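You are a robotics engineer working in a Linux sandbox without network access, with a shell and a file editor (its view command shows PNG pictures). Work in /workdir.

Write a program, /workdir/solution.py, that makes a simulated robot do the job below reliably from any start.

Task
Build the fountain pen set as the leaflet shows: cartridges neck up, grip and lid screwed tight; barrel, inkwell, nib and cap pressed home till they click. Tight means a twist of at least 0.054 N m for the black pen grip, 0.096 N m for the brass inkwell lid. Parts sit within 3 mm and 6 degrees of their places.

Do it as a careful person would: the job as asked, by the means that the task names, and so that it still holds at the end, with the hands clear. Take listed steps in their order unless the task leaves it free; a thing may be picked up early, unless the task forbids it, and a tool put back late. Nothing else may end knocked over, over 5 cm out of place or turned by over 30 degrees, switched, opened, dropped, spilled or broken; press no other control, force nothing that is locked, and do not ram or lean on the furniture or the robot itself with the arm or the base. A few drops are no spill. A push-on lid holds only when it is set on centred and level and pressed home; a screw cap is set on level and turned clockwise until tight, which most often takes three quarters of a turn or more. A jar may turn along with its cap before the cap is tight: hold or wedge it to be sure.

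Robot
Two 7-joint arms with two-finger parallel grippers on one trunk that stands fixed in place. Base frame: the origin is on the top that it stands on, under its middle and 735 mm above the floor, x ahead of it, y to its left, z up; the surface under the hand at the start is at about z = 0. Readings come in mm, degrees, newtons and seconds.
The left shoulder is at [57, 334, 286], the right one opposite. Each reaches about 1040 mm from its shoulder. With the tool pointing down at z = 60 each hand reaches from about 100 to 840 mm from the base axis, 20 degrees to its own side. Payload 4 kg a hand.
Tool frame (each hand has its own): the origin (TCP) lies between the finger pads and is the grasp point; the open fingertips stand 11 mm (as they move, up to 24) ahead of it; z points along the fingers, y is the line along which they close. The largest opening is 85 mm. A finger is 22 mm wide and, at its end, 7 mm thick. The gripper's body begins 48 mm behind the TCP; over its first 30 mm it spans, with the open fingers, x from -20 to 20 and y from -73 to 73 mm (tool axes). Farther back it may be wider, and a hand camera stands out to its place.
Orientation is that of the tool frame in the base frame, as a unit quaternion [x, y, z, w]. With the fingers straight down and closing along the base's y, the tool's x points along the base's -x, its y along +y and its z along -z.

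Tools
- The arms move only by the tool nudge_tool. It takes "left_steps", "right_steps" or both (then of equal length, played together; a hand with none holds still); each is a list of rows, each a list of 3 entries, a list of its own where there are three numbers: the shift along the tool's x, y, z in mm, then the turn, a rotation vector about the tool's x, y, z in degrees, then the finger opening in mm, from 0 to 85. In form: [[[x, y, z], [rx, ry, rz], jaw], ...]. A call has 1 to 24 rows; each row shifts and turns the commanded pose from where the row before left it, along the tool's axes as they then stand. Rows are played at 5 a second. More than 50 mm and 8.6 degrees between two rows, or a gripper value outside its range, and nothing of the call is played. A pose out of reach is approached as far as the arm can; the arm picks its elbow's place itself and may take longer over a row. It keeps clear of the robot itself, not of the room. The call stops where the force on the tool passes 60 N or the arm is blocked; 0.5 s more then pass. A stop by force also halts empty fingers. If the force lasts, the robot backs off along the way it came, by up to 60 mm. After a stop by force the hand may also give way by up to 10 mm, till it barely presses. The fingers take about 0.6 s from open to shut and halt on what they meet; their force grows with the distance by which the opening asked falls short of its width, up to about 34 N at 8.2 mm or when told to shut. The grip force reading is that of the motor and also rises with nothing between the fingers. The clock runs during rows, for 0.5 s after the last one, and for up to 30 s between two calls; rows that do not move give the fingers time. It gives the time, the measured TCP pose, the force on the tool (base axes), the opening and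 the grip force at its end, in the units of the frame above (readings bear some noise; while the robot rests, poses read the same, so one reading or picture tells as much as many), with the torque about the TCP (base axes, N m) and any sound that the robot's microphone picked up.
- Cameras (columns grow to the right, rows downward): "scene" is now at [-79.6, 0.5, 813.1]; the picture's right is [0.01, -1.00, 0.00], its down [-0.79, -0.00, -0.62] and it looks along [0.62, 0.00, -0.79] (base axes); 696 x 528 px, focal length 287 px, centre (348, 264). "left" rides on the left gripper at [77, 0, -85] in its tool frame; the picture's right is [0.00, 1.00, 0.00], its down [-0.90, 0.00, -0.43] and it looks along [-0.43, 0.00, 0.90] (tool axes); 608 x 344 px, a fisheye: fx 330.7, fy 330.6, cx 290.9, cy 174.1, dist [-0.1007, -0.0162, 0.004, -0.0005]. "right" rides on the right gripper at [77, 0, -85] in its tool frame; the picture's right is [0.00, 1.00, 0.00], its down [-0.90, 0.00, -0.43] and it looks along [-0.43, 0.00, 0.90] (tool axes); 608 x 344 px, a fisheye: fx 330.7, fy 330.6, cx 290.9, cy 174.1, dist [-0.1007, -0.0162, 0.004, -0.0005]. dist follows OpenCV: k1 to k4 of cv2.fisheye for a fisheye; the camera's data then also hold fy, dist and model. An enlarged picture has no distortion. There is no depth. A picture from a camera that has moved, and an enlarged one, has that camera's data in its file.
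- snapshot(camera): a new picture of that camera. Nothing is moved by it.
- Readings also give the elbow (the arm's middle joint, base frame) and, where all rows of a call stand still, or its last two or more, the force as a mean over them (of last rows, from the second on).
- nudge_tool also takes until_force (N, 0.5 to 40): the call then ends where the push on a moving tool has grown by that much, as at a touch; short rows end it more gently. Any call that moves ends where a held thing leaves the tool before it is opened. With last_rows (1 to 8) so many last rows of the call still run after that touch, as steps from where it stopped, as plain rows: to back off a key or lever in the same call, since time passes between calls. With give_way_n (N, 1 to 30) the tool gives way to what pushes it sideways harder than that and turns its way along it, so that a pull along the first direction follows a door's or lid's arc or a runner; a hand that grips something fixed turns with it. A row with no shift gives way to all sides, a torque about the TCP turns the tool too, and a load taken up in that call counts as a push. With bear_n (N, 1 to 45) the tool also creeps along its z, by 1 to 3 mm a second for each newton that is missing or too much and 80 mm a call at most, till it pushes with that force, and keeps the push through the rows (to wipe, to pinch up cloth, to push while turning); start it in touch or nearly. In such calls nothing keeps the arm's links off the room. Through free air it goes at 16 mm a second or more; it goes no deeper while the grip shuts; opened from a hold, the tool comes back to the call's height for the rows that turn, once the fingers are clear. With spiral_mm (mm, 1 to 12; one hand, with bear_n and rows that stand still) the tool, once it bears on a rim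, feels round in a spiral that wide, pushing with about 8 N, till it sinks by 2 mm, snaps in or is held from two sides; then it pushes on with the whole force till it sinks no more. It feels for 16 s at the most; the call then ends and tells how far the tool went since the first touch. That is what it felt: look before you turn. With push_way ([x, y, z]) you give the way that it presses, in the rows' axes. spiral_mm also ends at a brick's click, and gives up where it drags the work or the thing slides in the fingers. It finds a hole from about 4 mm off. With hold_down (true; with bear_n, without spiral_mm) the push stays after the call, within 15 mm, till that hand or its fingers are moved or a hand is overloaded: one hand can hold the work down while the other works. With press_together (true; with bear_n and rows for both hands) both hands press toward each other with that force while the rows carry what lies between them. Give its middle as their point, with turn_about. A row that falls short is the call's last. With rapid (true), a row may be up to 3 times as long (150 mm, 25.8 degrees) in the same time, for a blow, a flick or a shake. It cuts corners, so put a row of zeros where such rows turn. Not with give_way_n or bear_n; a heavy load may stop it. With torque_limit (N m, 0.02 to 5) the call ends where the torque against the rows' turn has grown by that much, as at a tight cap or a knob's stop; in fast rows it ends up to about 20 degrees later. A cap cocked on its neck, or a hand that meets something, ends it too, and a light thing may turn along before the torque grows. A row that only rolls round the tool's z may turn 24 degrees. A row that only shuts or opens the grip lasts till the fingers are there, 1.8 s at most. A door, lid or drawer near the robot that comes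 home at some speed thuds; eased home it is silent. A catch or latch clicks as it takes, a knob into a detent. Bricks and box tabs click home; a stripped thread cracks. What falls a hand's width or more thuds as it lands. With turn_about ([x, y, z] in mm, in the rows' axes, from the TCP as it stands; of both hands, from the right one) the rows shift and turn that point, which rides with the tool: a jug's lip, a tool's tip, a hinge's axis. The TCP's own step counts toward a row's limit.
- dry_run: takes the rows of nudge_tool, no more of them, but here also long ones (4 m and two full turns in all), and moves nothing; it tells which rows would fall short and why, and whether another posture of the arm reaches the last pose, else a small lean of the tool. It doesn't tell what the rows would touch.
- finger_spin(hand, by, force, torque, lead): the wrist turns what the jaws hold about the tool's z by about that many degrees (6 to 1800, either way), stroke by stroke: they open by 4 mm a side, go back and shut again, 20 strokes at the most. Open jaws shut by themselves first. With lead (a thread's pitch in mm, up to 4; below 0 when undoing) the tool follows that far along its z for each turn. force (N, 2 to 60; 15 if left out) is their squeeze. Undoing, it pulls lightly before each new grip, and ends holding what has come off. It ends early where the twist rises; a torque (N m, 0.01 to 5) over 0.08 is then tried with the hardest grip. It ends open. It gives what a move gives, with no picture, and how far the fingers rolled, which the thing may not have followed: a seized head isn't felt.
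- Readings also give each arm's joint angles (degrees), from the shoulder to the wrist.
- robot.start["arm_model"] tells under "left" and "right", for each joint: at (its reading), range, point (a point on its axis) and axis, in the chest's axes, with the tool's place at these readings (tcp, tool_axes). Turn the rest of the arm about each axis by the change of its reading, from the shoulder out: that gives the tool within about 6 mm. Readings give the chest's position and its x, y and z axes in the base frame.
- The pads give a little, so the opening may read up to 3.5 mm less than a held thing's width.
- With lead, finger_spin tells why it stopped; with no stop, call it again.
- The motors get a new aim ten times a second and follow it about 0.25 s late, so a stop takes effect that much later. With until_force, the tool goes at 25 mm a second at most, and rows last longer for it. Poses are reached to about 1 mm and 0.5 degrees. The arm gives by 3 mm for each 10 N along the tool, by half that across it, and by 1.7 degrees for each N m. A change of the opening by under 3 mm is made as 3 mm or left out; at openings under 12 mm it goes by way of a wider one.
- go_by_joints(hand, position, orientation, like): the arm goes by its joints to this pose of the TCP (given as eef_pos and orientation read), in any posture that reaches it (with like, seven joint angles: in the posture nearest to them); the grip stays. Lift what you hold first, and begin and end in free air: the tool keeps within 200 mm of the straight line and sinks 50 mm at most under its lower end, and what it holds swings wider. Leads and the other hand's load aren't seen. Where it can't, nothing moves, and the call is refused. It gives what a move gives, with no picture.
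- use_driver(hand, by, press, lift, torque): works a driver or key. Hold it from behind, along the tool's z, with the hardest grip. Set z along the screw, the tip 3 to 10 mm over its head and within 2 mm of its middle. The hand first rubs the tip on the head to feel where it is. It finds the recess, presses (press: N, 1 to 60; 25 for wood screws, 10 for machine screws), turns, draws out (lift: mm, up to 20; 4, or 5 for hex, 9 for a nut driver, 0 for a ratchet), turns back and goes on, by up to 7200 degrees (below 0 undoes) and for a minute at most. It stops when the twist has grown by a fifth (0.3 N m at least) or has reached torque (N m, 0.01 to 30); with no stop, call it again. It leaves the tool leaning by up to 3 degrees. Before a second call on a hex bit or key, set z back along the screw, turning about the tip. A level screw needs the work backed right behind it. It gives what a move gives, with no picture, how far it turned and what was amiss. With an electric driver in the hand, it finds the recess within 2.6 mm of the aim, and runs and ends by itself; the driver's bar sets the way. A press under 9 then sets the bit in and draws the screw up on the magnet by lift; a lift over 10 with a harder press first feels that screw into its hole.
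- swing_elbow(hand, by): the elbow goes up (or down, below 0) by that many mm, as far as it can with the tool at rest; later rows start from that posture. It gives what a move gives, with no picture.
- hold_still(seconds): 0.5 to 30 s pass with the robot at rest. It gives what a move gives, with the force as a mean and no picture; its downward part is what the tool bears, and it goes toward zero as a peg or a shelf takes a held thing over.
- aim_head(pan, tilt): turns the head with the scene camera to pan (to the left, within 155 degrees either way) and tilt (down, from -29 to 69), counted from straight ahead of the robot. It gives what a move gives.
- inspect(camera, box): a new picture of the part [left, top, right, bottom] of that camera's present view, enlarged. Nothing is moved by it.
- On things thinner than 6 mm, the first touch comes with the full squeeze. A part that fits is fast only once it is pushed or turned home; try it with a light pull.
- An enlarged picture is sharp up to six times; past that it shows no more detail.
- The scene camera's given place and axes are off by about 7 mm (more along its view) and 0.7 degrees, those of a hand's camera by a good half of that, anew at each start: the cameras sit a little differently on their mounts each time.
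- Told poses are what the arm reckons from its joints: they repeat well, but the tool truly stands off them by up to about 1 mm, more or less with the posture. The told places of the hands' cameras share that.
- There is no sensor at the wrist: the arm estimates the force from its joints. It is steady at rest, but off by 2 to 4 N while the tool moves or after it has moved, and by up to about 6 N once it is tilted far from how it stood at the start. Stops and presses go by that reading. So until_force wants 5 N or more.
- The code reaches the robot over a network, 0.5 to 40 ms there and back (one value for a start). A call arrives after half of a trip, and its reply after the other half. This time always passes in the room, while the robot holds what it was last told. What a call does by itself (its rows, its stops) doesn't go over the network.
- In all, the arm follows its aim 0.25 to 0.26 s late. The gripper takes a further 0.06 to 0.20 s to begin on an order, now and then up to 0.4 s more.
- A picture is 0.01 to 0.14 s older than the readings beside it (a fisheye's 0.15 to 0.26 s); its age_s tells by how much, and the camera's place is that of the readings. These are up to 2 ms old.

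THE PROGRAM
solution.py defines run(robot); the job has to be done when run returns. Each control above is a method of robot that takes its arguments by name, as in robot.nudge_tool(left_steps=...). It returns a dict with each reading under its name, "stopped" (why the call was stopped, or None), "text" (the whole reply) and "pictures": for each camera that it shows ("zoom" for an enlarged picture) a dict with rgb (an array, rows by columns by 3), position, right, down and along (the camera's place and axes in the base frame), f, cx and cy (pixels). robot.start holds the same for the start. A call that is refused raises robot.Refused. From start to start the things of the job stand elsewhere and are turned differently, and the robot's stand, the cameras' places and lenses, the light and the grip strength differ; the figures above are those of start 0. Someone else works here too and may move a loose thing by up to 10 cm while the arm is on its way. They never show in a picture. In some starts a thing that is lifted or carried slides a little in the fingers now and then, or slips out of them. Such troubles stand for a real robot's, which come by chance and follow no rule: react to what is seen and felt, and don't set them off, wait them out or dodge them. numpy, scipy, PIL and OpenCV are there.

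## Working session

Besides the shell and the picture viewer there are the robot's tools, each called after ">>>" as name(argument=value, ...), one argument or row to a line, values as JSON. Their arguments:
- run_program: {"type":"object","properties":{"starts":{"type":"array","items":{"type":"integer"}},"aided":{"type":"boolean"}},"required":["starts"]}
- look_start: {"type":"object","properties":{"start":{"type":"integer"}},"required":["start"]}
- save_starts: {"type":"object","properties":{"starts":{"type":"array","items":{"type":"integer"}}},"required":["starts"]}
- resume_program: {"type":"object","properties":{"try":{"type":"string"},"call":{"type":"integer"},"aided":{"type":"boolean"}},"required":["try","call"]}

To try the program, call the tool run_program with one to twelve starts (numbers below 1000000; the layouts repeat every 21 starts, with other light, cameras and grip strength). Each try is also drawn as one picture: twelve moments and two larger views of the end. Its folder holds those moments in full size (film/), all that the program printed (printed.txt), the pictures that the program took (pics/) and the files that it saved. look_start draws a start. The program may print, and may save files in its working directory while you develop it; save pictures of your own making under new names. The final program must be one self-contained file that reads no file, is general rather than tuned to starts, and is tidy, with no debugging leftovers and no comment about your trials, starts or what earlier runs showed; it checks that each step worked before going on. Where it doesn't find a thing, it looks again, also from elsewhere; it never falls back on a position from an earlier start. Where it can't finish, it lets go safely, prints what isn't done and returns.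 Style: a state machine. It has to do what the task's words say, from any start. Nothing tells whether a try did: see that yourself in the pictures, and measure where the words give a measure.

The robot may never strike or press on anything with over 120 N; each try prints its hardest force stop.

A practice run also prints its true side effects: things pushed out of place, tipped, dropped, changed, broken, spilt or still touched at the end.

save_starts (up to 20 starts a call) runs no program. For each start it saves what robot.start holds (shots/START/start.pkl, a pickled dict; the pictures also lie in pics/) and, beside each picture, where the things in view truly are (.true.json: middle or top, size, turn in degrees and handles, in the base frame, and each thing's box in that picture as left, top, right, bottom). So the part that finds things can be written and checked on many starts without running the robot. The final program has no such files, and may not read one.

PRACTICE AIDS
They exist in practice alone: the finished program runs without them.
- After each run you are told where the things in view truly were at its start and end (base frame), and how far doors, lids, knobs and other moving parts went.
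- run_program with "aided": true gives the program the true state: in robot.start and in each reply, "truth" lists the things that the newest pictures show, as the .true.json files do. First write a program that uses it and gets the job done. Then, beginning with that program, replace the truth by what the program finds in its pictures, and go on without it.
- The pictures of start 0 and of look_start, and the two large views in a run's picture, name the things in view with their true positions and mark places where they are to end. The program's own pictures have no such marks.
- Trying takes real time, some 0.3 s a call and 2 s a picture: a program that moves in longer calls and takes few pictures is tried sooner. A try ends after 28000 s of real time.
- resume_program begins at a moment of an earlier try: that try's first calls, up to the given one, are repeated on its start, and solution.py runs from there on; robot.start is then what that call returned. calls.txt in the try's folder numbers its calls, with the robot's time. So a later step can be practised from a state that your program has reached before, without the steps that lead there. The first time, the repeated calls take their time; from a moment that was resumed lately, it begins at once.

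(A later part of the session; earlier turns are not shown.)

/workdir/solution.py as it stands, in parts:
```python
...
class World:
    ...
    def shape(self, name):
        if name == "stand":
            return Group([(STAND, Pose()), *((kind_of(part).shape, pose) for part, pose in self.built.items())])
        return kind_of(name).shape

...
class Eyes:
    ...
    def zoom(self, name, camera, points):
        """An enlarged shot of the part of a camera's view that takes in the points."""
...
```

View /tmp/a.png

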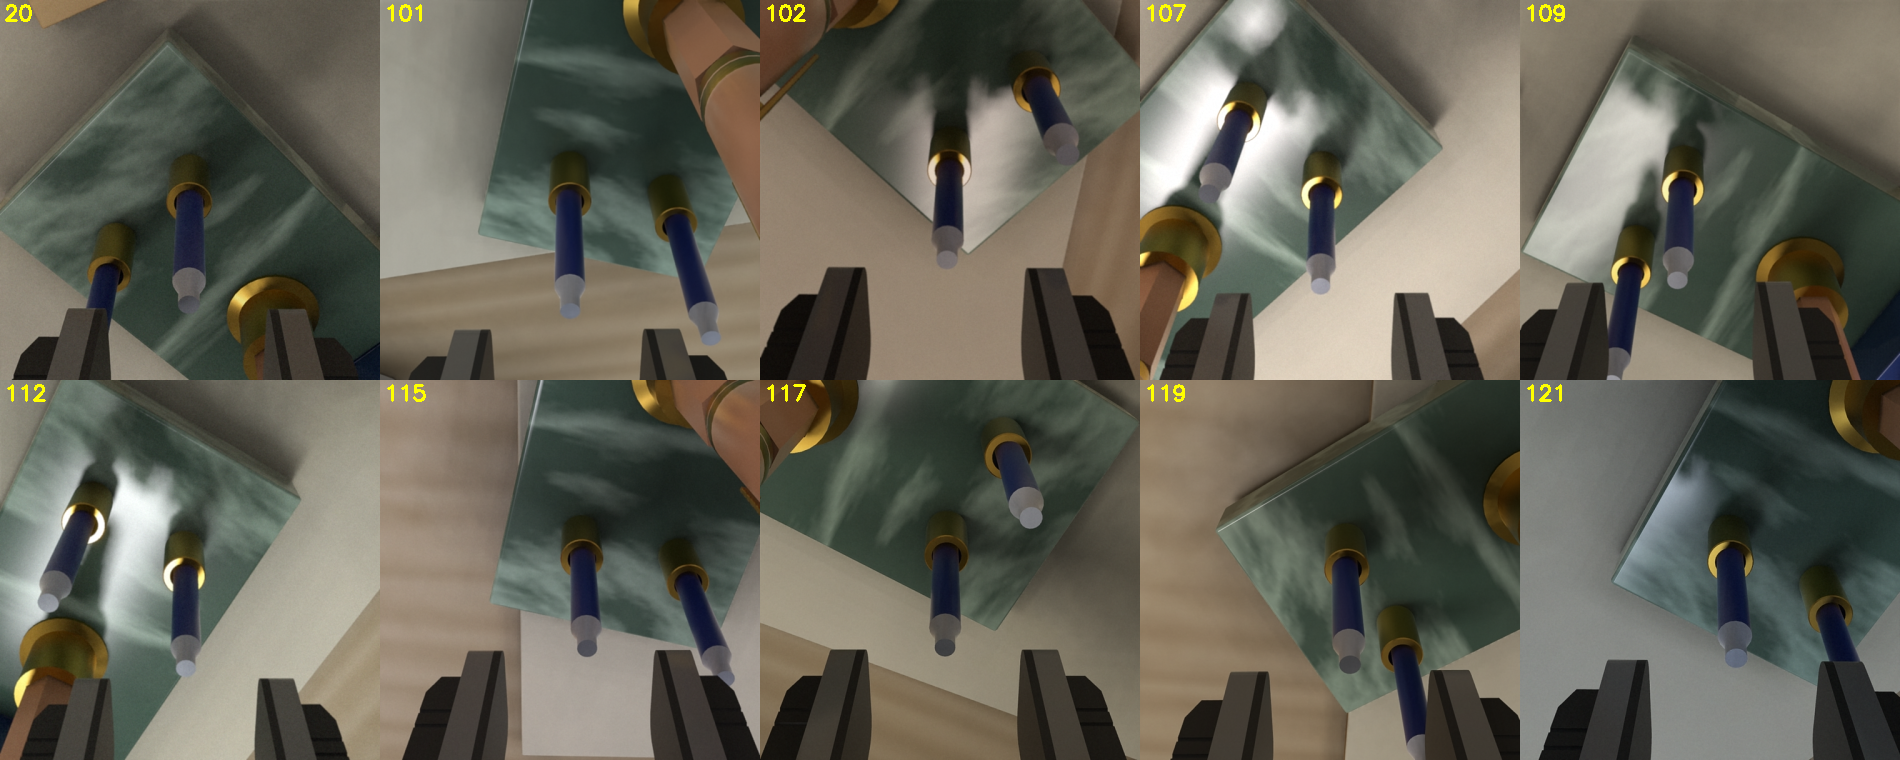

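View /tmp/b117.png

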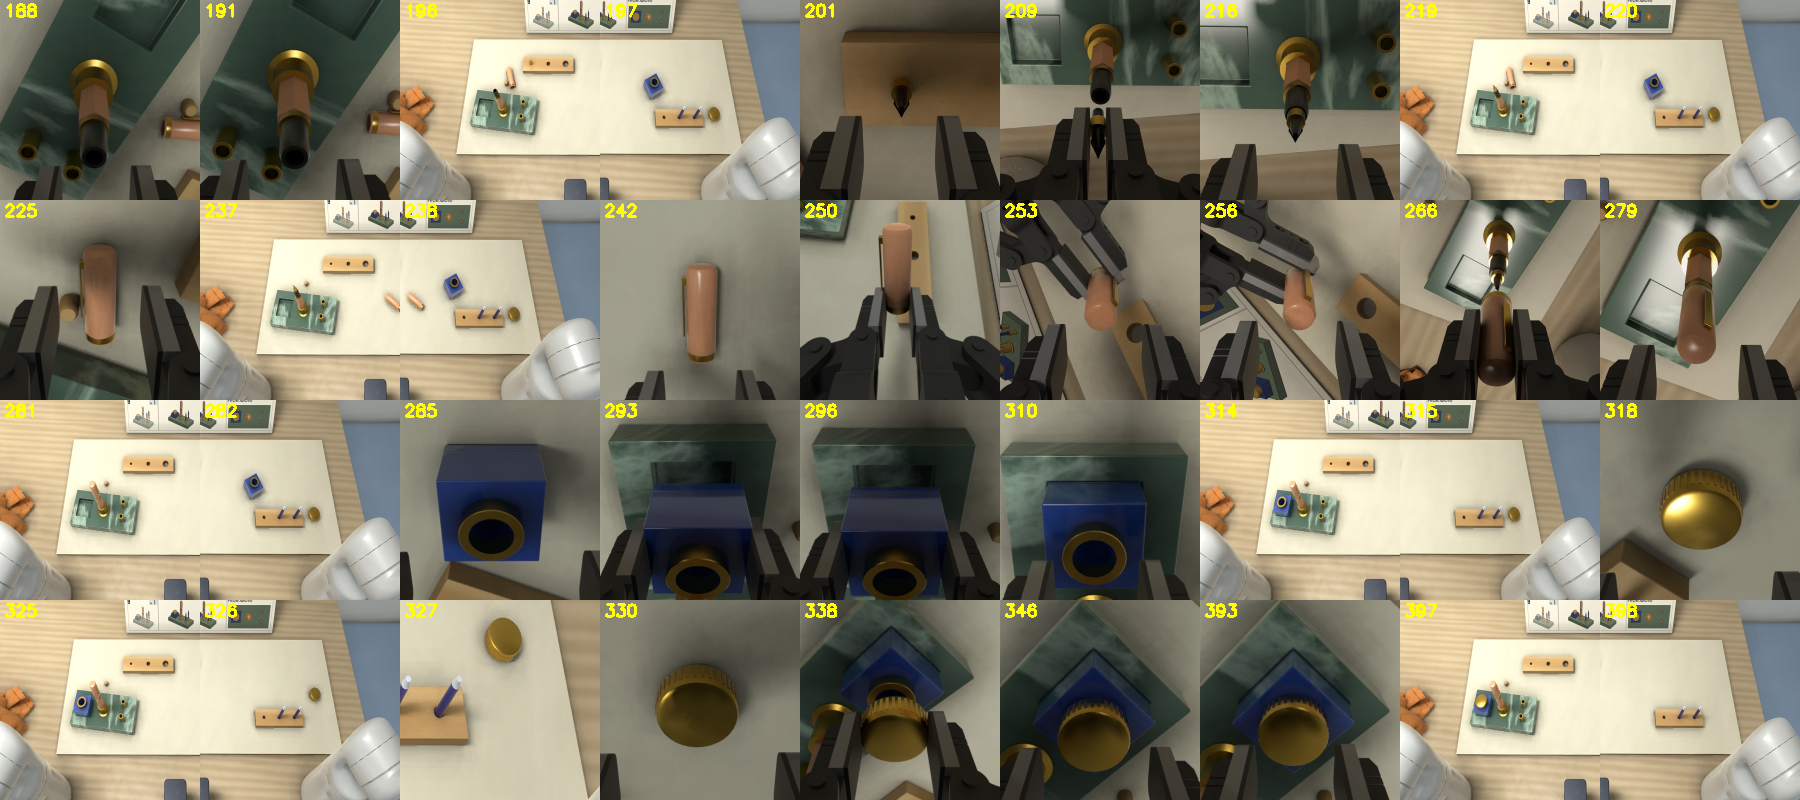

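```bash
cd /workdir/dev && export OMP_NUM_THREADS=1 && python - <<'EOF'
import numpy as np, cv2, glob, json
def files(k): return sorted(glob.glob('/workdir/runs/050_start%d/pics/*zoom.png'%k),key=lambda f:int(f.split('/')[-1].split('_')[0]))
def hand(k): return [f for f in files(k) if cv2.imread(f).shape[0]==608]
rows=[]
for k,sel in ((121,slice(19,28)),(121,slice(-9,None)),(20,slice(-9,None))):
    ims=[]
    for f in hand(k)[sel]:
        im=cv2.resize(cv2.imread(f),(210,210),interpolation=cv2.INTER_AREA); cv2.putText(im,'%d:%s'%(k,f.split('/')[-1][:3]),(4,16),0,.55,(0,255,255),2); ims.append(im)
    rows.append(np.hstack(ims))
cv2.imwrite('/tmp/a.png',np.vstack(rows))
EOF
cd ..; for r in runs/050_start*; do echo $r spins $(grep -c finger_spin $r/calls.txt) $(grep -iE "force|stop" $r/printed.txt | head -2); cmp -s $r/solution.py solution.py || echo differs; done
```

```text
runs/050_start101 spins 3
runs/050_start102 spins 3
runs/050_start107 spins 3
runs/050_start109 spins 3
runs/050_start112 spins 3
runs/050_start115 spins 3
runs/050_start117 spins 3
runs/050_start119 spins 3
runs/050_start121 spins 3
runs/050_start20 spins 3
```

View /tmp/a.png

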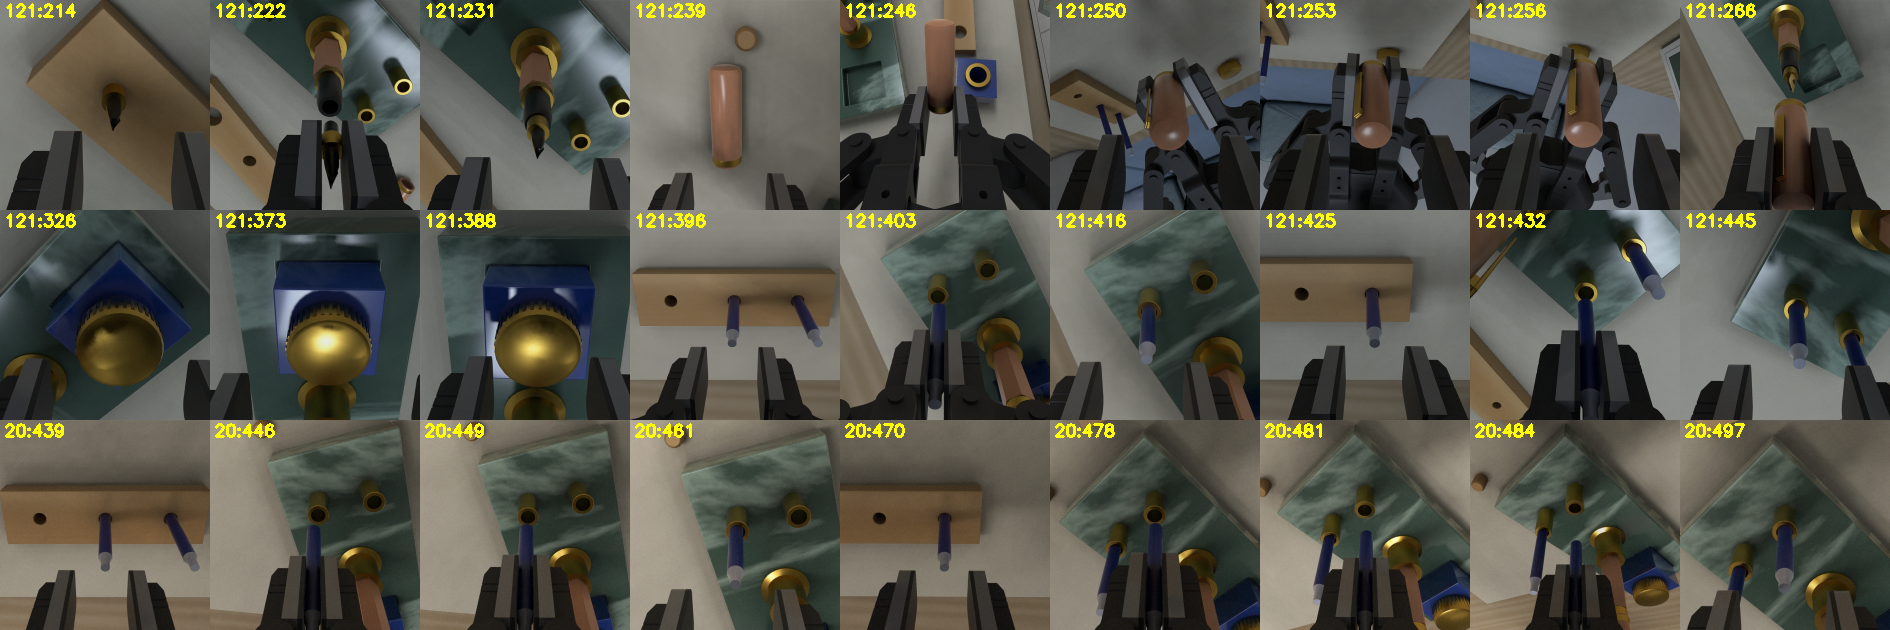

